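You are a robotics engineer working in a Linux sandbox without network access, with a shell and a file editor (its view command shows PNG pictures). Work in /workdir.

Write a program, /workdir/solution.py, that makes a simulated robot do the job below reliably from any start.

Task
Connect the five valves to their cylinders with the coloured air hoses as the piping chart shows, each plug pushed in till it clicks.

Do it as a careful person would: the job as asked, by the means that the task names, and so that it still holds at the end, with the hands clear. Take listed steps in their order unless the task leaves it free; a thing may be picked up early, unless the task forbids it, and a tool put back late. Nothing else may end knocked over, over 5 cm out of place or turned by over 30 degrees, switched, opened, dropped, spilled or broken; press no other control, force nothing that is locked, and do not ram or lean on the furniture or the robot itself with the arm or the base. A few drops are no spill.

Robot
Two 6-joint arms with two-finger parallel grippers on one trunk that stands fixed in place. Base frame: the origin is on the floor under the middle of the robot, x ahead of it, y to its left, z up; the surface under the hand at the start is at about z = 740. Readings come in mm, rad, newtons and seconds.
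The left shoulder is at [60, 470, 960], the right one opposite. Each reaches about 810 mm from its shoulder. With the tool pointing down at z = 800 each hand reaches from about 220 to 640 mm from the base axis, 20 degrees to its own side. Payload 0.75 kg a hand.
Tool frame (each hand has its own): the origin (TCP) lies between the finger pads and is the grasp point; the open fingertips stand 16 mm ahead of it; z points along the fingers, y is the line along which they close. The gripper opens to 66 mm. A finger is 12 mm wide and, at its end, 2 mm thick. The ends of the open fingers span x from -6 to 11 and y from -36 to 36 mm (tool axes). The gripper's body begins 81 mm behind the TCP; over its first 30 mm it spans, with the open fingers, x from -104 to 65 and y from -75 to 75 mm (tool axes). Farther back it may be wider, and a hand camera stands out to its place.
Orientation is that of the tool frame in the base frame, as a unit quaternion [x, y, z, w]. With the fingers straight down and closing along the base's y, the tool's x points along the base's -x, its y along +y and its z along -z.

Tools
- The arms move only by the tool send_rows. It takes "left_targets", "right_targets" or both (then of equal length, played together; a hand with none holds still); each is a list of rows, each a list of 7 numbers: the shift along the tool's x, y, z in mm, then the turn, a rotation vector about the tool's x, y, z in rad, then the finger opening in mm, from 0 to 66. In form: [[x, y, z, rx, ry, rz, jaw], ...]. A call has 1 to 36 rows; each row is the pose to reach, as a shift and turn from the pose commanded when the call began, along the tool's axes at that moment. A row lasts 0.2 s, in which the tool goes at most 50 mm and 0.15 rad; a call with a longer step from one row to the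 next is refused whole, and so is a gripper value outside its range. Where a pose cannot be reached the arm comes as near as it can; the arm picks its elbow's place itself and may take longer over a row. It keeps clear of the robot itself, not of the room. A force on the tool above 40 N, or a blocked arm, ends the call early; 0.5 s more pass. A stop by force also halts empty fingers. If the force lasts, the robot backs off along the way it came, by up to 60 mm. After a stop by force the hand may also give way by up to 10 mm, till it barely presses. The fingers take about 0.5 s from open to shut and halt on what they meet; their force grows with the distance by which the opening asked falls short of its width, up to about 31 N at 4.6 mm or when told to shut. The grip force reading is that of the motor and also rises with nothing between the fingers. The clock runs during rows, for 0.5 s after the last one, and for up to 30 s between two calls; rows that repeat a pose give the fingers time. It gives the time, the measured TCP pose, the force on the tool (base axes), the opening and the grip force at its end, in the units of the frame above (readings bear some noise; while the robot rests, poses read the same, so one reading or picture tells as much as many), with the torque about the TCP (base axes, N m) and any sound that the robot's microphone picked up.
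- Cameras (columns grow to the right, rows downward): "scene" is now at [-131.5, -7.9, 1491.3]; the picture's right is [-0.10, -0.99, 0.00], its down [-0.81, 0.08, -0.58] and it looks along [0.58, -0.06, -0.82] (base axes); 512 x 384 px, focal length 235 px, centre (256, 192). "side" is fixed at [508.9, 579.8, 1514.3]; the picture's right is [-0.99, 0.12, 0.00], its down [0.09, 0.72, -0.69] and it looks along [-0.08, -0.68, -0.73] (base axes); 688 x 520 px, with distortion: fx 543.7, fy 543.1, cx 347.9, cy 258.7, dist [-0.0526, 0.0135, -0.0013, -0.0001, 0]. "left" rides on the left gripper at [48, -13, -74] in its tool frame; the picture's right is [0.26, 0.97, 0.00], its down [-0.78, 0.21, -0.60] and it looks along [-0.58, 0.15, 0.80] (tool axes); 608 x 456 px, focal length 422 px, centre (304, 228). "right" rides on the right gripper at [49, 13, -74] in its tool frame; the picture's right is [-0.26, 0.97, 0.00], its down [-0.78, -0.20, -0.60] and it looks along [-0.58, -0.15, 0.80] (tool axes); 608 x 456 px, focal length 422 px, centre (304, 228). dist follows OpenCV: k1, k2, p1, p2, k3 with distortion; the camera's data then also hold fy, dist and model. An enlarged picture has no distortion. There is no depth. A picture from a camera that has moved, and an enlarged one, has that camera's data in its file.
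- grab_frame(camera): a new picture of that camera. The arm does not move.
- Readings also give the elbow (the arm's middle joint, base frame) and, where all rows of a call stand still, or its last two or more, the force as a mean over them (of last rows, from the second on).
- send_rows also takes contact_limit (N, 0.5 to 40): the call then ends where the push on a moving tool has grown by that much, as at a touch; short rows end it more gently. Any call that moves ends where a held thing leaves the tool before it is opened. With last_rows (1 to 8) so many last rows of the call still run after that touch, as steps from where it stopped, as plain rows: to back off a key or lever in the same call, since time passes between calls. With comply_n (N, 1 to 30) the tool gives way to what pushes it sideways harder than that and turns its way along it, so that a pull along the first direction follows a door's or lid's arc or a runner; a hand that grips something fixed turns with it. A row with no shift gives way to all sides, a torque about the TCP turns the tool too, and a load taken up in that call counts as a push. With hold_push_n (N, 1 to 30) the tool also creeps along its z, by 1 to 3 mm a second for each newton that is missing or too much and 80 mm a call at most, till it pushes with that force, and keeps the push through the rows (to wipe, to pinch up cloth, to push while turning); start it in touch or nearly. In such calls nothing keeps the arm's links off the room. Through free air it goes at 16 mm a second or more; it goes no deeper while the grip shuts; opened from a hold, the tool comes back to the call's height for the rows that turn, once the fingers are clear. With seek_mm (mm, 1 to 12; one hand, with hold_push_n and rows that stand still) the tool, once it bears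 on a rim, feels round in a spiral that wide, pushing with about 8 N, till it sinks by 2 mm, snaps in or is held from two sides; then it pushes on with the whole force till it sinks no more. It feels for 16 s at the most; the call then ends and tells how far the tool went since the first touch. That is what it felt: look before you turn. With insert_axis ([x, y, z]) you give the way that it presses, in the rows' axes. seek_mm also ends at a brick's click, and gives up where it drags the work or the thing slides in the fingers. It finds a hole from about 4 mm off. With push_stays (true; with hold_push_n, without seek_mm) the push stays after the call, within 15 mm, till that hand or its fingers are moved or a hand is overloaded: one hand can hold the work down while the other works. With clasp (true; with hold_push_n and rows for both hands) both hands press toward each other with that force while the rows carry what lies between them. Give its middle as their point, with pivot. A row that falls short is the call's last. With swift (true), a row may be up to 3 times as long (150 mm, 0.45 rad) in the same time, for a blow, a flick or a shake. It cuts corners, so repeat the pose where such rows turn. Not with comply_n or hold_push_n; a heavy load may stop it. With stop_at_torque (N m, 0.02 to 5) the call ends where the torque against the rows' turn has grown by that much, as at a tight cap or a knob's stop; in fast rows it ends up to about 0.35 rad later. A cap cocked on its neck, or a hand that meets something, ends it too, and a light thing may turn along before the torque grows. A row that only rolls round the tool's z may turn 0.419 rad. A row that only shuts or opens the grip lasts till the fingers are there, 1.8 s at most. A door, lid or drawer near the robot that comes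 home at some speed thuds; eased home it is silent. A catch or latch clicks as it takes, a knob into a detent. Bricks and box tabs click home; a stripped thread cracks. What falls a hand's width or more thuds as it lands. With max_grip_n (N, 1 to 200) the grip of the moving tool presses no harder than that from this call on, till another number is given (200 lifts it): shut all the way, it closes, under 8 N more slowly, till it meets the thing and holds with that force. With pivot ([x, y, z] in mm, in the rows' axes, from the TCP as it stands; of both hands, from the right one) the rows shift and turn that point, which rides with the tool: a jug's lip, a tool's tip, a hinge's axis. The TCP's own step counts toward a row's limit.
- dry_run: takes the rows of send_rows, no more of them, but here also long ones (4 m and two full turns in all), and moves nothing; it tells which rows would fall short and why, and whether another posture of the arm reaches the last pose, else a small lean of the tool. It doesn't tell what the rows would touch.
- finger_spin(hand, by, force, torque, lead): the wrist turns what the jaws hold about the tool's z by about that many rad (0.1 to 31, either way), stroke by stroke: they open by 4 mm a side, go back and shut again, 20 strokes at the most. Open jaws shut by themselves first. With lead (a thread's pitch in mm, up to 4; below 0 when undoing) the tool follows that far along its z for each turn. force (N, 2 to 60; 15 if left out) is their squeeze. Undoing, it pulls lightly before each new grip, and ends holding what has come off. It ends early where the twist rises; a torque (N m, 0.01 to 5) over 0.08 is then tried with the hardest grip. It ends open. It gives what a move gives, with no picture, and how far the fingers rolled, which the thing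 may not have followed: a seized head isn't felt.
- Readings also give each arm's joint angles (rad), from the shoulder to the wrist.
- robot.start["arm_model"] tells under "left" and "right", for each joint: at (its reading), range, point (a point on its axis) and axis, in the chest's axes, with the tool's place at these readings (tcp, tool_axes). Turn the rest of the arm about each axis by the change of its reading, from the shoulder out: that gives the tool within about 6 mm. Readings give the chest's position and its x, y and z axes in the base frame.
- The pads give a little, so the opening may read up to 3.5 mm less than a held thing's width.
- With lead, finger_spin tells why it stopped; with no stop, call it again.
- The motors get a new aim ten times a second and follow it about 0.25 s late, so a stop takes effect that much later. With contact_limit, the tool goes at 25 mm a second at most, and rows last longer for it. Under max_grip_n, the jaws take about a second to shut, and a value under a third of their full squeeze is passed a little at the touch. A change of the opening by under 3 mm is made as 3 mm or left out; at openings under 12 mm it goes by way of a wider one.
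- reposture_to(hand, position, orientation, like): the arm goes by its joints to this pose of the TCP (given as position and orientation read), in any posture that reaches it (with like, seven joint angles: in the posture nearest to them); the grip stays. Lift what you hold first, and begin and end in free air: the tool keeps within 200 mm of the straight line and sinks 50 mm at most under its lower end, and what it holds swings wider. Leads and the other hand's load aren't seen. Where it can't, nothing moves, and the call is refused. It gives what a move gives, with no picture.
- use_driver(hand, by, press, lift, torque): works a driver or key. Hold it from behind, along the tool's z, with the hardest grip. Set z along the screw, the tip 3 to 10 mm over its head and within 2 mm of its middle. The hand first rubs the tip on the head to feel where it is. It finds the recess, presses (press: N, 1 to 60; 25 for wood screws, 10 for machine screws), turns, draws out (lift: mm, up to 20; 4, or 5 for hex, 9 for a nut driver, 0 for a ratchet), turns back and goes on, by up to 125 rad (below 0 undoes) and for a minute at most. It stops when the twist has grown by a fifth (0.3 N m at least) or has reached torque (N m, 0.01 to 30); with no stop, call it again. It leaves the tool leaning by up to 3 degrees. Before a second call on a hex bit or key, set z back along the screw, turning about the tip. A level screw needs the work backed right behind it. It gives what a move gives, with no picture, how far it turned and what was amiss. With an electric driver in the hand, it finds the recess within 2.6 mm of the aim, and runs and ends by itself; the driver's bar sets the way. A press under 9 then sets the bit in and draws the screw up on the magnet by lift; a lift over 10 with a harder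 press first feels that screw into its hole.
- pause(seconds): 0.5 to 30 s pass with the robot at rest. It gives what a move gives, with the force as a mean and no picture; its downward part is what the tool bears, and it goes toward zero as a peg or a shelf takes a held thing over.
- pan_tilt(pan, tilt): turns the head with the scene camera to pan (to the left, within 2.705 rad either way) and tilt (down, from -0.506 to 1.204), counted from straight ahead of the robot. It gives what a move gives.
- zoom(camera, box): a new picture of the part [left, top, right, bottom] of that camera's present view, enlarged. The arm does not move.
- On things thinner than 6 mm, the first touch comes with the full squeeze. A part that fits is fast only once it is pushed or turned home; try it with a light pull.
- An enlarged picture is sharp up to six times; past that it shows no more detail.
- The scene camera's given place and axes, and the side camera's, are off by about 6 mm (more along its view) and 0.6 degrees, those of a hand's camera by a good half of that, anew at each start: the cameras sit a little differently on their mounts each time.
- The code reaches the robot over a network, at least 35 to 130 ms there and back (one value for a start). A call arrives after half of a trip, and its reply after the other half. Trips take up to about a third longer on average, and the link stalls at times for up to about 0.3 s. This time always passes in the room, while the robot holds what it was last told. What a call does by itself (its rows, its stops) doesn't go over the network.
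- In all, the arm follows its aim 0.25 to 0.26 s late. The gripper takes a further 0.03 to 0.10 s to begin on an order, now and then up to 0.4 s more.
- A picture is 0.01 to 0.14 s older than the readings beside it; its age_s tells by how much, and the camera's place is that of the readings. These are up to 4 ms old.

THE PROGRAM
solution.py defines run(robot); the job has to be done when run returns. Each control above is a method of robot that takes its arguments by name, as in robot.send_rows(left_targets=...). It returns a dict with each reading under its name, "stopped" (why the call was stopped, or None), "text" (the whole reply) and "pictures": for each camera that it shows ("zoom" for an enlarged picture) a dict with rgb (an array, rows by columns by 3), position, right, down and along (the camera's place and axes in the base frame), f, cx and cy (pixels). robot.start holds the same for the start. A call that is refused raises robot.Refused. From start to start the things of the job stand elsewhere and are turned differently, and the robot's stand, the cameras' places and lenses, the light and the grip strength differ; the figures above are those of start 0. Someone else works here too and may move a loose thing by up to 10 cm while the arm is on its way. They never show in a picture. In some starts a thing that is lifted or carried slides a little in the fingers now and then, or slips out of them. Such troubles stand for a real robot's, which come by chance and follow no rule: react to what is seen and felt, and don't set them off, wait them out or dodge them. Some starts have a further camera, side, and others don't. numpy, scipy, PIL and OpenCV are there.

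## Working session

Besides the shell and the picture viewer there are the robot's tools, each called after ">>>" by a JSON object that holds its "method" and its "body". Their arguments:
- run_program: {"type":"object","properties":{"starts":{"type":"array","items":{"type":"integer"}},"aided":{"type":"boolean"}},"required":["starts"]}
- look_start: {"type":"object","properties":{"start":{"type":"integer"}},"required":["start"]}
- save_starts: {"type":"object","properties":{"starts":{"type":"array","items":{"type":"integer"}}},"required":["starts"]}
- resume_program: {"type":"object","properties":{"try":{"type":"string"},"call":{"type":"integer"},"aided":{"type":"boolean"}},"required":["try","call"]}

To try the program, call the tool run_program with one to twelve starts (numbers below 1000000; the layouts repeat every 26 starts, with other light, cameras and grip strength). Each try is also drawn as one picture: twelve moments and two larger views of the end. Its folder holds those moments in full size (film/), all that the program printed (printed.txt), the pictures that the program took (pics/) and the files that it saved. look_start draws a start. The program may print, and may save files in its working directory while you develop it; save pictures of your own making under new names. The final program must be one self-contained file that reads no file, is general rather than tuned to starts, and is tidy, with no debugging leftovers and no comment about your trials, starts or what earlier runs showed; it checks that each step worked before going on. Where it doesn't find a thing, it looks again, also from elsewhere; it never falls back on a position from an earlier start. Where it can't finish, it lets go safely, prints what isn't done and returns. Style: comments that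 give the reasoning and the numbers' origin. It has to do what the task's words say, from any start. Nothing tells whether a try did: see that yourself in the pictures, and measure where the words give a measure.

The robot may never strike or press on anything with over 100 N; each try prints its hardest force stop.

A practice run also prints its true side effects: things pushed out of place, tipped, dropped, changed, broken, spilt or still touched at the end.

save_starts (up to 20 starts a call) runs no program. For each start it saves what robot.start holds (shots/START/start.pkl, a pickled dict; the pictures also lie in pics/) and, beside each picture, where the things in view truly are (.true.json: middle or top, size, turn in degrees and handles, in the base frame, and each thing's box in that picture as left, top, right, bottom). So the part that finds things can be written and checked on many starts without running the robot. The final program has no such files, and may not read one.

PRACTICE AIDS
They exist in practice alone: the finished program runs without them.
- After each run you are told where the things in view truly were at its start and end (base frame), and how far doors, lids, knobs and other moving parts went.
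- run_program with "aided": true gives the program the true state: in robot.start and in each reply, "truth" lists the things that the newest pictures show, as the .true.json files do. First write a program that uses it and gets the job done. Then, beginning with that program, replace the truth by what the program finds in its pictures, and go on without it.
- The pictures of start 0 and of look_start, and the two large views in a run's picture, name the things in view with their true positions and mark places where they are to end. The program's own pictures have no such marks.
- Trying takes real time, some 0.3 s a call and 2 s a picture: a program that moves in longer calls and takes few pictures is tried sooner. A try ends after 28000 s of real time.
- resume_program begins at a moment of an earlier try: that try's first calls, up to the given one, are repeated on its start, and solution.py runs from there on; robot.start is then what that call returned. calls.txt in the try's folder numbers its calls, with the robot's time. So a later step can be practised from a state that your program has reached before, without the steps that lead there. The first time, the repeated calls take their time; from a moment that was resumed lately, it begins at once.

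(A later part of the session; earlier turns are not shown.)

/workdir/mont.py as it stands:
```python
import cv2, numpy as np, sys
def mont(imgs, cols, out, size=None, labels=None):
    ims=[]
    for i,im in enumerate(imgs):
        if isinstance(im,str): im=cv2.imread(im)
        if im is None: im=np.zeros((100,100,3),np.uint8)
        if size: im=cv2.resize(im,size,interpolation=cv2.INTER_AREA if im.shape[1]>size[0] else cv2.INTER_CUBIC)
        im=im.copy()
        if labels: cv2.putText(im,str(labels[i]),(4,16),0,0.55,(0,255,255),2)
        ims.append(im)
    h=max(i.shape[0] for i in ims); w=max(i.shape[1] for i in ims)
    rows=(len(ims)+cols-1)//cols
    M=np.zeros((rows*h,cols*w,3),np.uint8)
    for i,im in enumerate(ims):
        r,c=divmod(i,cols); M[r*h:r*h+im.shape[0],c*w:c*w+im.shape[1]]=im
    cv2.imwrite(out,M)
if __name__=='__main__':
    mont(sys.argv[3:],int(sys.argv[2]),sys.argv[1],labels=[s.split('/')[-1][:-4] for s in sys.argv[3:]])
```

```bash
cd /workdir && cut -c1-230 runs/019_start0/dev.txt | head -150
```

```text
[11 11s]   CREEP [0.3 1.1 0.5] [0.  0.1 0.1]
[11 11s]  sight left True [ 14.5 -12.   13.3] [ 1.9 -4.2 -2.9]
[13 14s]   CREEP [-0.4  1.7 -0.6] [-0.  -0.  -0.1]
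[13 14s]  sight left True [ 1.5 -0.1 -1.5] [ 0.4 -0.2  0.5]
[15 17s]   CREEP [ 0.8  0.4 -1. ] [-0.1  0.   0.2]
[15 17s]  sight left True [-0.8 -1.8  3.1] [-0.3 -0.6  0. ]
[17 21s]   CREEP [0.2 1.2 0. ] [ 0.1 -0.   0. ]
[17 21s]  sight left True [1.1 0.6 0.6] [ 0.  -0.2  0.1]
[21 27s]   CREEP [0.4 1.7 0.1] [ 0.   0.  -0.2]
[21 27s]  sight right True [ 18.5 -12.4   2.1] [-4.7 -3.8  2.2]
[23 30s]   CREEP [0.5 1.1 0.5] [-0.   0.1 -0. ]
[23 30s]  sight right True [ 2.7  3.6 -0.7] [-0.6 -0.5 -0.2]
[25 36s]   CREEP [ 0.9  1.  -0.4] [ 0.   0.1 -0.1]
[25 36s]  sight right True [ 4.9 -2.   2.6] [-0.  -0.1 -0.3]
[27 42s]   CREEP [0.6 1.4 0.2] [ 0.1 -0.1 -0.1]
[27 42s]  sight right True [0.5 0.8 0.9] [-0.1 -0.6  0.1]
[31 47s] TAKE right blue [-241.9 -184.3  -31.3] yaw -92 pitch 0.0 lean 40 roll 0 
[33 54s]   CREEP [0.7 1.6 0.6] [-0.   0.  -0.3]
[33 54s]  spot [-239.5 -182.4  -31. ] yaw -94 pitch 0.3 moved [2.4 1.9 0.3] share 0.82 true [-1.9 -7.1  0.3]
[35 56s]   CREEP [1.2 1.6 0.8] [-0.  -0.1 -0.3]
[35 56s]  spot [-239.9 -182.2  -31. ] yaw -93 pitch 0.6 moved [-0.4  0.3  0. ] share 0.89 true [-1.5 -7.3  0.3]
[42 63s]   CREEP [1.3 1.7 0.4] [ 0.  -0.  -0.2]
[42 63s]  took gap 14.0 held [ 3.1 -0.1  9.5] lean 39.8 skew 0.2 share 0.83
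[42 63s] PLUG blue LANE 3 (np.float64(0.0), np.float64(0.0))
[45 70s]   CREEP [-0.1  1.4  0.6] [ 0.1 -0.1 -0.1]
[45 70s]   align tip [-50.5   0.1  -1.9] dir -0.1 -0.2 held [ 3.  -0.1  9.6] lean 39.6 skew -0.1 share 0.87 rack True fix [0.5 0.4 1.3] [ 0.1 -0.2  0.1] sd [0.3 0.1 0.1]
[46 72s]      tip [-36.2   0.9  -0.2] F [-4.7 -4.1  2.4] lag [ -3.3  -8.3  -5.5 -17.2  -5.3  13.3]
[47 72s]      tip [-26.2   0.2   1.7] F [-4.9 -4.7  2.9] lag [  0.   -3.4 -11.1  -1.7  -1.    4.2]
[48 73s]      tip [-19.3   0.7  -0.3] F [-5.2 -4.4  2.1] lag [-0.8 -9.1 -7.8 -3.5 -1.   4.4]
[49 73s]   CREEP [ 0.5  0.9 -0.2] [ 0.1 -0.  -0.1]
[49 73s]   align tip [-19.9   1.2  -0.6] dir 0.1 -0.4 held [ 3.  -0.   9.7] lean 39.8 skew -0.2 share 0.83 rack True fix [ 1.2 -0.2  1.6] [ 0.  -0.4 -0.1] sd [0.2 0.1 0.1]
[50 74s]      tip [-12.3   0.2  -0.8] F [-4.9 -3.1  3.1] lag [  3.3 -10.4  -5.2 -19.    4.5  20. ]
[51 76s]      tip [-7.8  3.7  0.9] F [-5.5 -3.5  3.8] lag [ -4.  -11.5  -4.3   7.1   7.6 -10.3]
[52 76s]   CREEP [0.1 0.9 0.2] [ 0.1 -0.1 -0.2]
[52 76s]   align tip [-7.6  3.1  0.9] dir 0.3 0.2 held [ 2.9 -0.   9.7] lean 39.9 skew -0.2 share 0.85 rack True fix [1.  0.5 1.5] [ 0.1 -0.4 -0.1] sd [0.2 0.2 0.1]
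[53 77s]      tip [-4.4  0.4 -1.4] F [-5.4 -4.   3.6] lag [ -0.1 -13.9  -7.4  13.1   6.4 -17.6]
[54 78s]      tip [-1.5  1.3  1. ] F [-0.8 -1.4 -2.8] lag [ -1.  -30.9  -2.   -9.9   2.2   8.1]
[55 79s]      tip [-1.3  1.6  1.4] F [-7.  -2.6 -0.2] lag [ -8.5 -25.7  -5.9 -17.9  -0.6  10.5]
[56 80s]      tip [-0.9  2.   1.8] F [-12.2  -6.4   1. ] lag [-15.9 -23.1 -11.8 -18.   -1.3   3.2]
[57 81s]      tip [-1.1  2.   1.6] F [-12.8  -4.5   0.1] lag [-23.3 -20.4 -19.8 -19.1  -2.1   1.8]
[58 81s]   CREEP [0.  1.6 0.7] [ 0.  -0.  -0.1]
[58 81s]   align tip [-0.4  1.7  2.4] dir 0.1 -0.0 held [ 2.9 -0.1  9.7] lean 39.9 skew -0.1 share 0.85 rack True fix [0.4 0.8 0.8] [ 0.  -0.4 -0.1] sd [0.1 0.1 0.1]
[59 82s]      tip [-6.2  0.6  0.7] F [ 6.2  6.  -6.1] lag [  4.9 -34.9   6.   -5.    2.7   2.3]
[60 84s]      tip [-21.8  -1.1  -0.9] F [ 6.7  6.2 -6.1] lag [  1.  -31.    2.9  -9.9  -2.9   8.5]
[61 85s]      tip [-19.9   0.6   1.2] F [ 1.5  1.8 -5.1] lag [ -3.6 -26.2 -10.5  -7.1  -6.    4.1]
[62 85s]   CREEP [0.5 1.  0. ] [ 0.1  0.  -0.1]
[62 85s]   align tip [-20.5   1.5   1. ] dir 0.0 0.1 held [ 2.9 -0.1  9.7] lean 39.8 skew -0.1 share 0.83 rack True fix [ 1.  -0.1  1. ] [ 0.1 -0.4 -0.1] sd [0.2 0.1 0.1]
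[63 86s]      tip [-14.3   0.4   3.2] F [-5.8 -4.8  2.4] lag [ -0.8   2.6 -16.5  -3.1   1.8   0.4]
[64 87s]      tip [-9.4  0.2  0.2] F [-4.  -4.1  2.6] lag [ -1.1  -6.6 -12.5   3.8   6.3  -7.4]
[65 87s]   CREEP [0.3 1.2 0.7] [ 0.   0.  -0.1]
[65 87s]   align tip [-9.1  0.3  0.1] dir -0.0 -0.0 held [ 2.9 -0.1  9.7] lean 39.9 skew -0.1 share 0.83 rack True fix [ 0.7 -0.2  1.2] [ 0.  -0.4 -0.1] sd [0.3 0.2 0.1]
[66 88s]      tip [-5.9 -1.1 -0.3] F [-6.2 -4.2  2.7] lag [  0.2  -6.7 -16.3  13.6   6.3 -13.8]
[67 89s]      tip [-3.7  1.4  0.1] F [-5.9 -4.7  2.8] lag [ -2.8  -7.9  -7.9 -11.5   5.2   5. ]
[68 90s]      tip [-0.2  1.5  0.3] F [-5.2 -5.1  2.4] lag [ -2.  -10.8  -1.7 -23.2   1.3  23.5]
[69 92s]      tip [1.7 0.7 0.1] F [-6.6 -3.9  3. ] lag [ -6.  -11.1  -9.7  17.1   2.5 -19.5]
[70 93s]      tip [2.9 0.4 0.1] F [-9.6 -4.9  2.8] lag [-11.4 -10.5 -11.7   7.2  -0.3 -13.8]
[71 94s]      tip [ 4.   0.5 -0. ] F [-12.4  -6.2   4.6] lag [-16.1 -10.5 -12.3  -4.8  -0.7  -4.4]
[72 94s]   CREEP [0.3 1.2 0.4] [ 0.   0.  -0.1]
[72 94s]   align tip [ 4.1  0.2 -0. ] dir 0.2 0.0 held [ 2.8 -0.   9.8] lean 39.9 skew -0.0 share 0.85 rack True fix [0.7 0.2 1.1] [ 0.  -0.4 -0.1] sd [0.1 0.2 0.1]
[73 95s]      tip [ 6.8 -0.1 -0.6] F [-10.7  -4.6   5.2] lag [-14.3 -12.3 -11.2  -2.7   1.1  -0.9]
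[74 96s]      tip [ 7.3  0.6 -0.3] F [-14.3  -6.7   5. ] lag [-17.4 -10.  -14.1  -4.5  -0.1  -5.5]
[75 98s]      tip [8.5 0.6 0.2] F [-16.7  -6.8   6. ] lag [-30.8 -12.8 -16.4  -5.1  -2.  -14.5]
[76 99s]      tip [9.7 0.3 0. ] F [-22.7 -11.1   7.5] lag [-31.9 -11.6 -19.3  -3.9  -3.2 -21. ]
[77 100s]      tip [ 9.7  0.1 -1.1] F [-26.6 -12.9  11. ] lag [-35.  -11.3 -23.3  -5.6  -6.3 -23.6]
[78 101s] heard: snap {'heard': 'snap'}
[78 101s]      tip [13.5  0.9 -0.9] F [-20.4  -5.1   3.6] lag [-42.6 -18.9 -17.8  -3.6   0.1 -14.4]
[79 102s]      tip [13.8  0.6 -0.7] F [-8.3 -5.6  2.3] lag [  0.  -18.3  -6.1   0.8  -0.1 -10. ]
[80 102s]   CREEP [0.3 1.3 0.2] [ 0.  -0.  -0.1]
[80 102s]   align tip [13.8  0.1 -0.1] dir -0.1 1.2 held [ 2.8 -0.   9.8] lean 39.3 skew -0.3 share 0.79 rack True fix [0.7 0.6 0.9] [ 0.  -0.4 -0. ] sd [0.2 0.2 0.1]
[81 104s]      tip [14.7  0.8  0.9] F [-2.2 -2.   1. ] lag [  0.  -18.3  -6.1  14.8   0.9 -14. ]
[82 105s]      tip [ 4.1 -0.1 12.9] F [ 6.4  4.8 -6.5] lag [  8.  -38.1   9.8   6.    6.4  -3. ]
[83 107s]      tip [-41.5   1.1  55.9] F [ 6.2  5.5 -5.7] lag [ -2.4 -25.1  -5.9  17.    3.5 -24.9]
[83 107s] SEATED
[87 111s] TAKE right blue [-254.1  162.7  -31.3] yaw 101 pitch 0.0 lean 40 roll 0 
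[89 118s]   CREEP [ 0.6  0.8 -0.6] [-0.1  0.  -0.1]
[89 118s]  spot [-253.9  160.7  -35.4] yaw 101 pitch 0.2 moved [ 0.2 -2.  -4.1] share 0.92 true [ 1.7 -3.8  4.7]
[91 119s]   CREEP [ 1.2  1.3 -0.2] [-0.1  0.1 -0.1]
[91 119s]  spot [-252.9  159.5  -35.6] yaw 101 pitch -0.0 moved [ 1.  -1.2 -0.2] share 0.91 true [ 0.6 -2.6  4.8]
[98 126s]   CREEP [ 0.2  2.1 -0.5] [-0.2 -0.1 -0.1]
[98 126s]  took gap 13.3 held [ 5.2 -0.2  8.5] lean 40.4 skew 0.5 share 0.88
[98 126s] PLUG blue VALVE B (np.float64(16.0), np.float64(0.2792526803190927))
[102 138s]   CREEP [0.9 1.1 0.9] [ 0.1 -0.1 -0.1]
[102 138s]   align tip [-45.4  -0.3   1.5] dir -0.5 0.0 held [ 5.2 -0.1  8.5] lean 40.3 skew 0.5 share 0.80 rack True fix [-0.6 -1.  -1.4] [ 0.1 -0.1  0.2] sd [0.3 0.1 0.1]
[103 139s]      tip [-34.8  -0.3  -0.1] F [-6.  -8.2  4.1] lag [  0.6 -12.1  -8.9  -7.2  -5.7   4.5]
[104 140s]      tip [-25.9   0.4   0.6] F [-5.8 -8.6  3.7] lag [  0.3 -11.3  -8.4  -8.9  -4.5   6.2]
[105 141s]      tip [-19.    0.9   0.3] F [-5.7 -9.3  2.9] lag [  0.4 -12.4  -7.7 -10.1  -2.8   7.6]
[106 141s]   CREEP [0.8 1.3 0.3] [ 0.1 -0.  -0. ]
[106 141s]   align tip [-19.6   0.7   0.5] dir -0.0 -0.3 held [ 5.2 -0.1  8.5] lean 40.2 skew 0.5 share 0.85 rack True fix [ 0.  -0.7 -1.6] [ 0.  -0.2  0.2] sd [0.2 0.1 0.1]
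[107 142s]      tip [-13.    1.7   1.1] F [ -6.2 -10.1   3.3] lag [ -2.3 -14.8  -2.5  -3.1  -1.5  -5.8]
[108 143s]      tip [-8.6  1.6  0.6] F [-5.2 -8.1  3.7] lag [ -0.2 -12.9  -6.4 -10.6  -2.4   6.9]
[109 143s]   CREEP [0.9 1.4 0.4] [-0.  -0.1  0.1]
[109 143s]   align tip [-8.8  1.3  0.5] dir 0.2 -0.2 held [ 5.2 -0.1  8.5] lean 40.2 skew 0.5 share 0.80 rack True fix [ 0.2 -0.4 -1.4] [ 0.  -0.3  0.2] sd [0.2 0.1 0.1]
[110 144s]      tip [-5.9  1.2 -0. ] F [ -6.3 -10.3   3.9] lag [ -3.6 -13.  -13.9   6.3   5.1 -13.4]
[111 145s]      tip [-2.1 -0.2  1. ] F [ -7.1 -10.3   2.8] lag [ -0.3 -10.8 -12.9   6.1   3.5 -12.9]
[112 146s]      tip [-0.8  1.3 -0.1] F [ -6.2 -11.1   2.4] lag [ -1.3 -15.6  -3.8  -8.7  -0.3   7.9]
[113 147s]      tip [1.9 0.2 0.4] F [ -7.8 -10.2   2.7] lag [ -6.4 -13.8  -6.3 -14.1  -1.4  12.9]
[114 148s]      tip [ 3.1 -0.2 -0.6] F [-11.9 -12.9   3.3] lag [-14.6 -14.9  -7.9 -19.   -4.4  16. ]
[115 149s]      tip [ 3.4  0.  -1. ] F [-12.5 -12.5   4.2] lag [-23.8 -14.2 -13.1 -16.6  -3.6  11.6]
[116 149s]   CREEP [1.2 2.1 0.3] [0. 0. 0.]
[116 149s]   align tip [ 3.9  0.2 -0. ] dir 0.6 -0.2 held [ 5.2 -0.1  8.5] lean 40.4 skew 0.6 share 0.86 rack True fix [-0.3 -0.5 -2.5] [ 0.  -0.3  0.2] sd [0.2 0.1 0.1]
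[117 151s]      tip [4.7 1.6 1.2] F [-16.6 -17.    7.3] lag [-26.8 -11.8 -15.1 -12.6  -2.7   4.6]
[118 152s]      tip [8.2 0.6 0.8] F [-16.7 -12.6   5. ] lag [-44.5 -18.2  -8.9 -24.9  -4.8  13.7]
[119 153s]      tip [8.9 1.  0.7] F [-19.6 -16.    6.5] lag [-47.4 -18.8  -7.2 -25.9 -10.8   8.6]
[120 154s]      tip [9.5 0.9 0.9] F [-13.9  -1.8   3.6] lag [-69.9 -18.4 -14.7 -25.5  -7.   -4.7]
[121 156s]      tip [9.6 1.8 0.6] F [-22.7 -11.6   4.2] lag [-92.1 -20.4 -17.4 -35.5  -4.2   7.6]
[122 157s] heard: snap {'heard': 'snap'}
[122 157s]      tip [13.4  1.8  1.4] F [-19.   -7.1   1. ] lag [-109.7  -26.4  -13.   -33.9    1.3   11. ]
[123 158s]      tip [14.   0.8  0.8] F [ -5.6 -10.7   0.5] lag [  2.  -25.   -2.9 -14.1  -5.7  10. ]
[124 158s]   CREEP [0.5 1.4 0.2] [ 0.  -0.  -0.1]
[124 158s]   align tip [13.6  0.3  0.2] dir 1.0 1.0 held [ 5.3 -0.   8.5] lean 40.1 skew 0.3 share 0.79 rack True fix [ 0.1 -0.2 -1.8] [ 0.  -0.3  0.1] sd [0.2 0.1 0.1]
[125 160s]      tip [13.6  1.3  0.4] F [-1.  -1.5 -0.1] lag [  2.  -25.   -2.9 -14.1  -1.7  12. ]
[126 161s]      tip [ 0.6 -4.7  7.9] F [ 7.8 11.8 -6. ] lag [  5.8 -44.4  -1.3  -2.2   1.    2.4]
[127 163s]      tip [-41.    3.1  57.3] F [ 7.3 11.6 -5.5] lag [  2.5 -31.3   0.1  -8.3  10.9   9.4]
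[127 163s] SEATED
[131 167s] TAKE right black [-131.1 -346.7  -31.3] yaw -77 pitch 0.0 lean 40 roll 0 
[133 173s]   CREEP [0.8 1.5 0.9] [ 0.  -0.1 -0.2]
[133 173s]  spot [-129.9 -347.1  -33.3] yaw -78 pitch 1.9 moved [ 1.2 -0.4 -2. ] share 0.69 true [-3.1 -2.2  2.2]
[135 175s]   CREEP [1.  1.7 1.1] [-0.  -0.1 -0.2]
[135 175s]  spot [-129.7 -349.6  -33.5] yaw -78 pitch 1.5 moved [ 0.2 -2.5 -0.2] share 0.72 true [-3.3  0.3  2.4]
[142 182s]   CREEP [1.1 1.4 0.8] [ 0.  -0.1 -0.2]
[142 182s]  took gap 14.3 held [ 5.8 -0.6 11.5] lean 37.9 skew -1.0 share 0.58
[142 182s] PLUG black LIFT (np.float64(8.0), np.float64(-0.13962634015954636))
[145 188s]   CREEP [0.5 1.5 0. ] [ 0.   0.1 -0.1]
[145 188s]   align tip [-49.7  -1.6  -2.2] dir -0.3 0.0 held [ 5.7 -0.6 11.4] lean 37.8 skew -1.0 share 0.58 rack True fix [ 0.7 -0.4  1. ] [-0.  -0.1 -0.1] sd [0.9 0.2 0.2]
[146 190s]      tip [-35.4   0.7   0.5] F [-5.4 -3.6  2.8] lag [-3.3 -5.6 -7.1 -5.2 -4.3  7.6]
[147 191s]      tip [-26.6   0.2   0. ] F [-5.6 -2.5  2.8] lag [-0.6 -5.7 -9.2  0.6 -0.4  2.9]
[148 192s]      tip [-20.1  -0.7  -0.5] F [-6.8 -3.5  2.3] lag [  1.4  -5.7 -12.9  10.    1.4  -6.8]
[149 192s]   CREEP [0.2 1.2 0.5] [ 0.   0.  -0.1]
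[149 192s]   align tip [-20.   -1.4  -0.8] dir -0.0 -0.2 held [ 5.6 -0.6 11.5] lean 37.8 skew -1.1 share 0.58 rack True fix [0.7 0.2 1.3] [ 0.  -0.2 -0. ] sd [0.6 0.1 0.2]
[150 193s]      tip [-12.7  -0.4   0.6] F [-6.1 -3.5  2.2] lag [  2.9  -4.8  -4.7 -21.8   3.2  19.7]
[151 194s]      tip [-7.4  0.2  0.9] F [-5.  -2.9  3.7] lag [ 1.8 -6.5 -6.9  1.4  9.1 -7.5]
[152 194s]   CREEP [0.2 1.  0. ] [ 0.1  0.  -0.2]
[152 194s]   align tip [-7.5 -0.   0.3] dir -0.2 0.1 held [ 5.6 -0.6 11.5] lean 37.9 skew -1.2 share 0.51 rack True fix [0.7 0.4 1.9] [ 0.1 -0.3 -0. ] sd [0.5 0.2 0.2]
[153 195s]      tip [-4.2 -0.8  0.6] F [-5.5 -3.2  2.8] lag [ 1.5 -7.3 -6.9  2.6  4.6 -2.3]
[154 196s]      tip [-2.3  2.1  0.9] F [-5.5 -2.6  3.5] lag [ 2.3 -5.1 -6.  -7.   5.2 12.7]
[155 197s]      tip [ 0.5 -0.3  1.1] F [-4.9 -3.7  2.8] lag [  0.6  -6.8  -8.4   7.8   4.9 -13.3]
[156 198s]      tip [ 4.  -0.6  2.9] F [-6.6 -3.6  2.7] lag [ -1.3  -6.1  -4.1 -17.2   0.8  13.8]
[157 199s]      tip [ 6.2 -2.8  2.5] F [-5.2 -1.5  2.3] lag [  1.   -9.   -4.2 -14.6   0.5  12.1]
[158 200s]      tip [ 6.1 -2.6  2.2] F [-8.  -2.9  2.9] lag [ -1.6  -7.9  -9.4 -15.8   3.3  11.5]
[159 200s]   CREEP [0.1 2.  0.4] [-0.1  0.  -0. ]
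[159 200s]   align tip [ 6.8 -2.8  3.6] dir -0.5 0.6 held [ 5.5 -0.6 11.5] lean 37.7 skew -1.3 share 0.53 rack True fix [0.3 0.6 0.6] [-0.  -0.3 -0.1] sd [0.5 0.2 0.3]
[160 202s]      tip [ 7.4 -2.1  3.7] F [-14.9  -3.2   8.5] lag [ -4.1  -5.5 -13.7 -12.    3.8  -2.2]
[161 203s]      tip [ 7.3 -1.8  2.7] F [-17.8  -5.4   6.3] lag [-12.   -8.3 -16.7 -38.6   4.9  25.2]
[162 204s]      tip [ 8.2 -2.2  2.9] F [-23.3  -3.5   9. ] lag [-18.9 -12.2 -21.1 -27.6   4.4  -2.2]
[163 205s]      tip [ 8.1 -2.2  2.3] F [-26.4  -4.6   8.4] lag [-28.1 -14.5 -29.1 -28.3   2.2  -1.2]
[164 206s]      tip [ 7.7 -2.3  2. ] F [-34.5  -4.5   9.1] lag [-35.1 -16.4 -33.5 -42.2   3.8  10.4]
[165 208s]      tip [ 8.2 -1.4  2.3] F [-37.4  -3.1   7.8] lag [-44.  -19.3 -36.  -48.1   3.4  11.1]
[166 209s] STOPPED stopped in row 3 (right hand): the force on the tool passed its limit at 40 N (the readings are from after the stop); the commanded pose is now the measured one
[166 209s] PRINT black hose to LIFT: stopped in row 3 (right hand): the force on the tool passed its limit at 40 N (the readings are from after the stop); the commanded pose is now the measured one
[167 210s]      tip [ 7.7 -1.6  1.2] F [-0.1 -0.1  0.2] lag [  0.  -15.9  -5.4  -1.6   1.3   0. ]
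```

```bash
cd /workdir && cut -c1-210 runs/019_start0/dev.txt | grep -v CREEP | sed -n '128,215p'; python3 mont.py v/a.png 3 runs/019_start0/d0{065,080,124,142,152,159}_*.jpg
```

```text
[202 256s] PLUG green LANE 4 (np.float64(0.0), np.float64(0.0))
[205 264s]   align tip [-48.6  -3.4  -4.5] dir -3.9 -4.7 held [ 0.6 -0.6 17.7] lean 43.6 skew -3.5 share 0.63 rack True fix [ 0.5 -0.7  0.6] [ 0.  -0.2  0.3] sd [0.8 0.1 0.3]
[206 266s]      tip [-35.5  -0.4   0.6] F [1.7 1.5 3.5] lag [ 1.3 -3.   1.3 -8.   9.5 12.5]
[207 267s]      tip [-27.8  -1.8  -0.8] F [-6. -3.  2.] lag [ -0.7  -5.  -12.1  -9.5  -1.7   3.2]
[208 268s]      tip [-19.   -0.2   0.6] F [-4.6 -2.9  2.5] lag [  1.3  -5.4  -9.9   6.    0.  -13.3]
[209 268s]   align tip [-19.1  -1.4  -0.2] dir -0.1 0.4 held [ 0.7 -0.6 17.7] lean 43.4 skew -3.6 share 0.67 rack True fix [0.6 0.4 1.6] [ 0.2 -0.2  0.3] sd [0.3 0.2 0.1]
[210 269s]      tip [-13.6  -0.6   0. ] F [-5.6 -2.7  1.5] lag [-1.7 -6.8 -9.5 -2.4 -4.5  2.7]
[211 270s]      tip [-8.9 -0.6 -0.4] F [-6.2 -3.1  3.6] lag [ 0.1 -7.3 -8.6 -3.3 -0.8  5. ]
[212 270s]   align tip [-9.1 -0.2 -0.7] dir 0.1 0.1 held [ 0.7 -0.6 17.7] lean 43.3 skew -3.6 share 0.65 rack True fix [ 0.8 -0.   1.9] [ 0.2 -0.2  0.2] sd [0.2 0.2 0.1]
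[213 271s]      tip [-6.7 -0.4 -1. ] F [-5.3 -3.5  3.4] lag [  0.4  -5.8 -12.7   3.1   3.1   2.4]
[214 272s]      tip [-2.8 -0.1 -0. ] F [-5.6 -3.6  3. ] lag [-0.5 -7.1 -7.2 -7.4  6.6  5.9]
[215 273s]      tip [-1.6  0.7 -0.5] F [-5.5 -3.3  4.3] lag [-3.6 -8.1 -9.1 -7.7 -3.   4.9]
[216 274s]      tip [-0.1  1.  -1.1] F [-11.   -4.8   4.3] lag [ -4.1  -8.7 -11.2  -5.1   3.9   0.6]
[217 276s]      tip [-0.1  0.5 -1.7] F [-16.1  -6.5   6.8] lag [ -8.6  -6.3 -18.3 -11.3   6.1   4.3]
[218 277s]      tip [-0.1  1.3 -2.5] F [-19.4  -6.5   6.6] lag [-15.1  -5.9 -24.4  -8.4   7.4  -3.2]
[219 277s]   align tip [-0.1  1.  -1.6] dir 0.2 -0.2 held [ 0.7 -0.6 17.6] lean 43.0 skew -3.5 share 0.65 rack True fix [0.8 0.3 1.3] [ 0.1 -0.1  0.2] sd [0.2 0.1 0.1]
[220 278s]      tip [-5.5 -2.1 -3.9] F [ 7.   3.2 -6.7] lag [ 11.3 -32.7   5.1   5.3   8.8  -3.3]
[221 279s]      tip [-22.8   0.7   0.3] F [ 7.6  4.8 -5.9] lag [  0.  -22.2   0.2 -15.3   8.   16.7]
[222 280s]      tip [-20.  -0.   2.] F [-3.9 -3.   2.5] lag [ -1.1  -1.4 -14.6   9.9   4.8  -5.5]
[223 280s]   align tip [-19.8   1.2   2.8] dir 0.4 0.5 held [ 0.7 -0.6 17.6] lean 42.7 skew -3.5 share 0.67 rack True fix [ 0.6 -0.9  0.5] [ 0.1 -0.1  0.2] sd [0.3 0.2 0.2]
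[224 281s]      tip [-13.4   1.9   3.4] F [-6.1 -3.5  3. ] lag [ -4.1  -1.  -13.   26.   -3.4 -34. ]
[225 282s]      tip [-9.6 -0.  -0.9] F [-5.1 -2.1  3.2] lag [ -2.3  -8.4  -5.2 -25.8   0.5  28.3]
[226 282s]   align tip [-9.7 -0.7 -1.5] dir 0.0 -0.4 held [ 0.6 -0.6 17.6] lean 42.8 skew -3.5 share 0.63 rack True fix [ 0.7 -0.3  1.1] [ 0.1 -0.2  0.2] sd [0.2 0.1 0.1]
[227 283s]      tip [-4.5  1.8  1.7] F [-4.  -1.1  3.4] lag [-1.4 -5.7 -5.  -4.9  3.2  0. ]
[228 284s]      tip [-2.4  1.   1.1] F [-5.6 -3.9  2.6] lag [ -3.3  -6.9  -4.5 -12.4   4.8   8.5]
[229 285s]      tip [-0.5  1.7  1.2] F [-8.2 -3.5  3.2] lag [ -5.4  -7.9  -4.4 -14.3  -4.7  10.2]
[230 286s]      tip [-0.3  3.1 -0.6] F [-10.3  -3.5   4.4] lag [ -8.1 -10.5  -8.5  -1.    1.9  -4.8]
[231 288s]      tip [-0.1  3.5 -1.5] F [-13.1  -3.1   5.5] lag [-12.6 -10.1 -16.6  17.9   5.2 -40.5]
[232 289s]      tip [-0.2  4.5 -2.9] F [-20.8  -7.3   6.4] lag [-17.1  -9.6 -21.7  13.9  12.4 -30.4]
[233 289s]   align tip [-0.3  4.  -2.9] dir 0.5 -0.5 held [ 0.7 -0.6 17.7] lean 42.8 skew -3.5 share 0.63 rack True fix [0.8 0.3 1.1] [ 0.  -0.2  0.1] sd [0.2 0.1 0.1]
[234 290s]      tip [-5.2  1.7 -3.9] F [ 5.6  3.4 -6.5] lag [  8.1 -32.    4.1  14.6   2.2 -17.2]
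[235 291s]      tip [-22.1   0.5  -0.9] F [ 6.4  3.8 -6.2] lag [  0.1 -28.3  -0.3   9.5   1.8 -11. ]
[236 292s]      tip [-21.2  -0.4   0.7] F [-0.4  1.3 -4.9] lag [ -2.  -20.6 -14.2  -2.7   0.8   1.1]
[237 292s]   align tip [-20.7   0.5   1.3] dir 0.1 0.1 held [ 0.6 -0.6 17.7] lean 42.6 skew -3.4 share 0.67 rack True fix [ 0.4 -0.7  0.7] [ 0.1 -0.2  0.1] sd [0.3 0.2 0.2]
[238 293s]      tip [-13.    1.6   4.3] F [-4.7 -2.6  3.6] lag [ -2.3   2.1 -11.4  11.8   0.1 -11.4]
[239 294s]      tip [-9.4  0.9  0.8] F [-6.2 -2.9  3.5] lag [-0.5 -3.4 -8.5 -8.   6.1  9.8]
[240 294s]   align tip [-10.    0.2  -0.1] dir 0.2 -0.2 held [ 0.7 -0.6 17.7] lean 42.6 skew -3.4 share 0.63 rack True fix [ 1.  -0.1  1.6] [ 0.1 -0.2  0.1] sd [0.2 0.2 0.2]
[241 295s]      tip [-6.1  0.5  0.1] F [-5.2 -3.3  3.7] lag [-2.7 -6.6 -8.5 -6.7  7.1  0.7]
[242 296s]      tip [-3.6  0.  -0.5] F [-5.9 -3.1  3.5] lag [ -1.6  -7.8 -10.1  -5.2  -1.    3.6]
[243 297s]      tip [-1.9  0.6 -1. ] F [-5.2 -3.5  2.8] lag [-2.7 -8.8 -8.  -7.7  1.5  3.2]
[244 298s]      tip [-0.4  0.4 -1.2] F [-9.5 -3.6  3.7] lag [ -6.1  -9.3 -12.1   1.4  -0.2  -7. ]
[245 299s]      tip [ 1.6 -0.7 -3. ] F [-8.6 -3.5  3.2] lag [ -7.6 -13.9 -13.2   2.5   1.1 -12.7]
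[246 301s]      tip [ 3.5 -1.3 -4.3] F [-13.3  -5.8   3.4] lag [-10.  -17.4 -14.4   2.9   1.5 -13.6]
[247 301s]   align tip [ 3.7 -1.5 -3.7] dir -0.5 -0.3 held [ 0.7 -0.6 17.6] lean 42.5 skew -3.4 share 0.58 rack True fix [0.8 0.2 1.1] [ 0.1 -0.2  0.1] sd [0.2 0.1 0.1]
[248 302s]      tip [ 3.7 -1.9 -4.1] F [-15.3  -5.8   5.3] lag [-12.1 -14.4 -20.2  -1.    0.7 -10.8]
[249 303s]      tip [ 4.2 -0.9 -3.7] F [-16.9  -5.2   4.7] lag [-22.  -16.2 -20.3 -17.5   7.1   7.1]
[250 304s]      tip [ 7.3 -1.  -2.2] F [-15.9  -4.5   1.9] lag [-28.8 -18.1 -17.3 -32.7  11.7  24.5]
[251 305s]      tip [ 6.9 -1.3 -3.3] F [-19.2  -4.6   2.8] lag [-31.8 -17.  -24.2 -29.2   9.   15.8]
[252 307s]      tip [ 7.9 -1.2 -2.6] F [-23.   -3.3   7.3] lag [-39.7 -18.8 -28.3 -15.   14.3 -14.5]
[253 308s]      tip [ 7.7 -1.3 -3.6] F [-28.2  -7.1   7.7] lag [-42.8 -17.7 -35.2  -7.5  11.6 -21.1]
[254 309s]      tip [ 7.1 -0.8 -4. ] F [-33.5  -8.2   7.9] lag [-54.7 -19.5 -36.3 -40.   15.   14.6]
[255 310s]      tip [ 8.1 -0.8 -4. ] F [-33.2  -5.7   7.1] lag [-62.6 -23.3 -40.4 -21.8  19.3 -12.8]
[256 311s]      tip [ 8.2 -0.7 -3.9] F [-37.1  -7.7   8.9] lag [-65.6 -20.2 -47.4 -14.2  16.5 -21.5]
[257 312s] STOPPED stopped in row 3 (right hand): the force on the tool passed its limit at 40 N (the readings are from after the stop); the commanded pose is now the measured one
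[257 312s] PRINT green hose to LANE 4: stopped in row 3 (right hand): the force on the tool passed its limit at 40 N (the readings are from after the stop); the commanded pose is now the measured one
[258 314s]      tip [ 8.5 -0.5 -3.5] F [-0.2  1.   0.3] lag [  0.  -16.2  -5.3   6.6   3.9   0. ]
[259 316s]      tip [-5.7 -1.9 33.9] F [ 6.4  4.3 -6.7] lag [  6.9 -30.8   2.    4.9   9.3  -1.1]
[260 320s]      tip [-181.2 -157.3  191.5] F [ 1.3  1.  -4.1] lag [-13.1  -9.6 -12.2   3.7  -3.5 -13.4]
```

View /workdir/v/a.png

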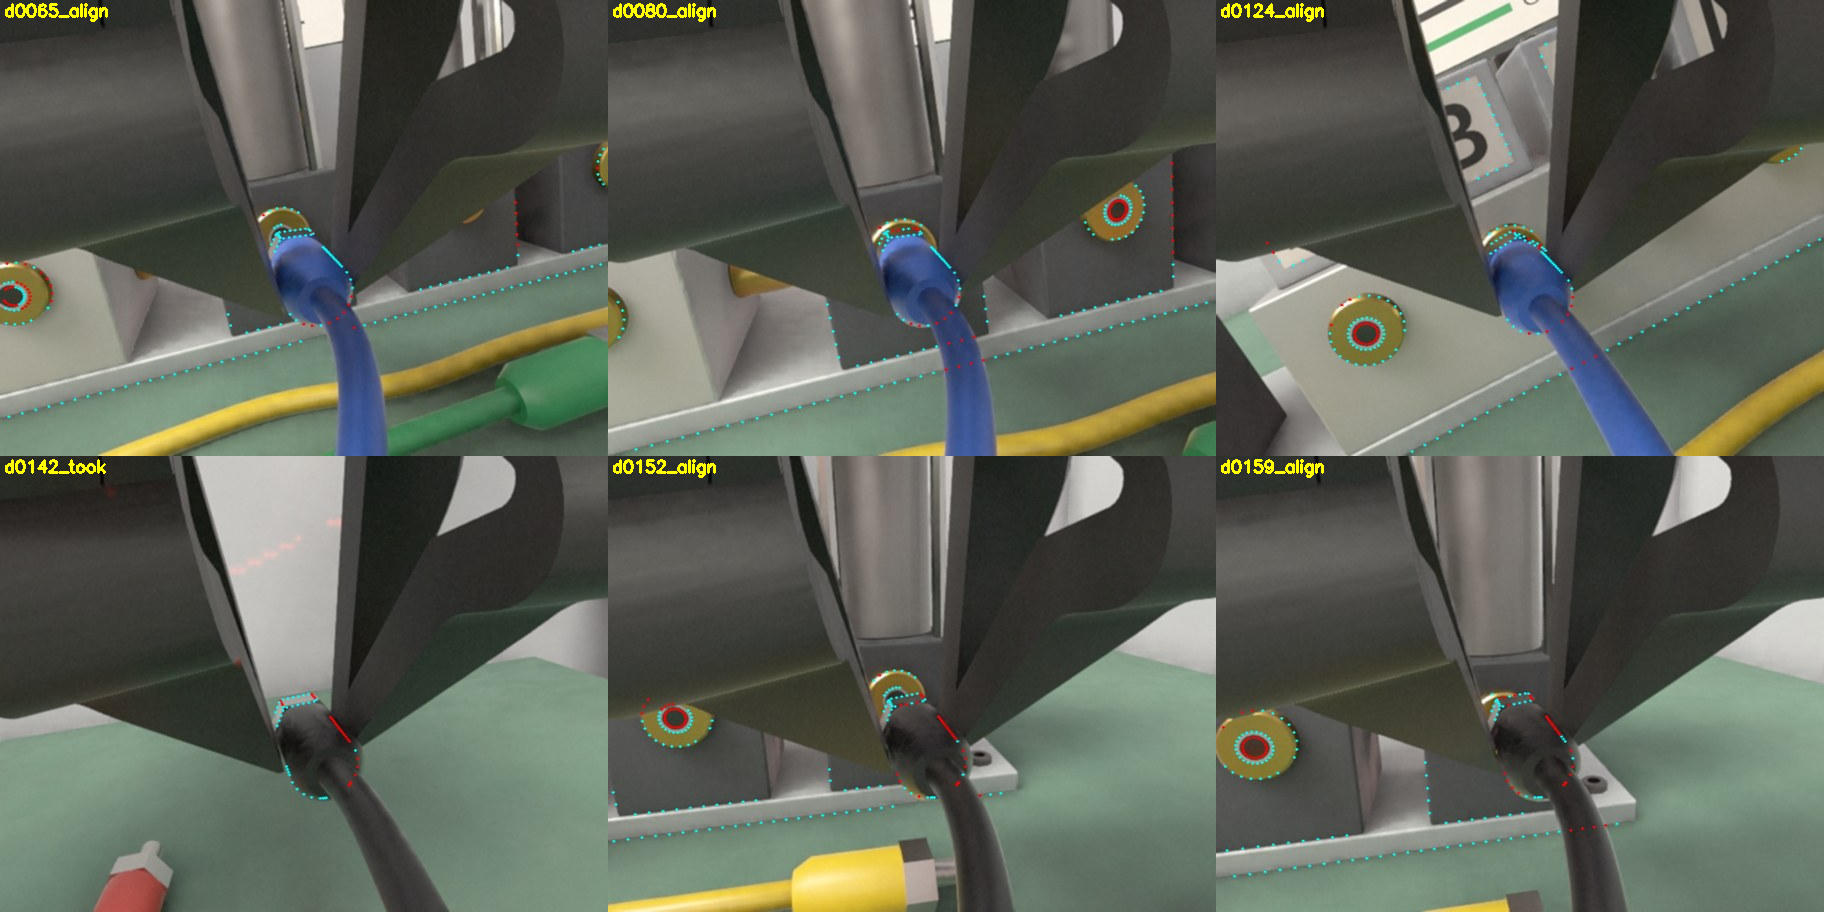

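```bash
cd /workdir && cut -c1-210 runs/019_start0/dev.txt | grep -v CREEP | sed -n '115,128p'; ls runs/019_start0/d0{17,18,19,20}*; python3 mont.py v/a.png 3 runs/019_start0/d0{17[3-9],18[0-7],19[2-9],202,247}_[sta][pol]*.jpg
```

```text
[166 209s] PRINT black hose to LIFT: stopped in row 3 (right hand): the force on the tool passed its limit at 40 N (the readings are from after the stop); the commanded pose is now the measured one
[167 210s]      tip [ 7.7 -1.6  1.2] F [-0.1 -0.1  0.2] lag [  0.  -15.9  -5.4  -1.6   1.3   0. ]
[168 212s]      tip [-7.7 -1.9 37.4] F [ 6.8  2.6 -5.3] lag [  3.6 -32.4   0.6   4.2   8.7  -0.2]
[169 215s]      tip [-183.6  -93.5  198.3] F [-0.1  1.2 -4.4] lag [-14.1 -14.6 -10.2  10.7   3.5 -18.4]
[172 215s] TAKE right black [-241.9   55.1  -31.3] yaw 104 pitch 0.0 lean 40 roll 0 
[174 222s]  spot [-246.5   61.9  -31.3] yaw 108 pitch 0.0 moved [-4.5  6.8  0. ] share 0.45 true [ 4.8 -9.6  0.5]
[176 223s]  spot [-246.7   67.3  -31.3] yaw 104 pitch 0.0 moved [-0.3  5.4  0. ] share 0.43 true [  5.1 -14.9   0.5]
[178 225s]  spot [-244.7   61.3  -31.3] yaw 104 pitch 0.0 moved [ 2. -6.  0.] share 0.43 true [ 3.1 -8.9  0.5]
[185 232s] PRINT black hose to VALVE D: the plug does not show in the fingers
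[191 240s] TAKE right green [ -57.5 -224.4  -31.3] yaw -86 pitch 0.0 lean 40 roll 24 
[193 247s]  spot [ -56.1 -228.1  -34.4] yaw -87 pitch 4.6 moved [ 1.4 -3.8 -3.1] share 0.68 true [-2.2 -3.5  3.5]
[195 249s]  spot [ -55.8 -220.1  -35.1] yaw -85 pitch 0.0 moved [ 0.3  8.  -0.6] share 0.26 true [ -2.5 -11.5   4.1]
[202 256s]  took gap 13.3 held [ 2.2 -0.8 17. ] lean 39.5 skew -0.2 share 0.53
[202 256s] PLUG green LANE 4 (np.float64(0.0), np.float64(0.0))
runs/019_start0/d0172_survey.jpg
runs/019_start0/d0174_spot.jpg
runs/019_start0/d0176_spot.jpg
runs/019_start0/d0178_spot.jpg
runs/019_start0/d0191_survey.jpg
runs/019_start0/d0193_spot.jpg
runs/019_start0/d0195_spot.jpg
runs/019_start0/d0202_took.jpg
runs/019_start0/d0205_align.jpg
runs/019_start0/d0209_align.jpgls: cannot access 'runs/019_start0/d018*': No such file or directory
[ WARN:0@0.027] global loadsave.cpp:275 findDecoder imread_('runs/019_start0/d018[0-7]_[sta][pol]*.jpg'): can't open/read file: check file path/integrity
```

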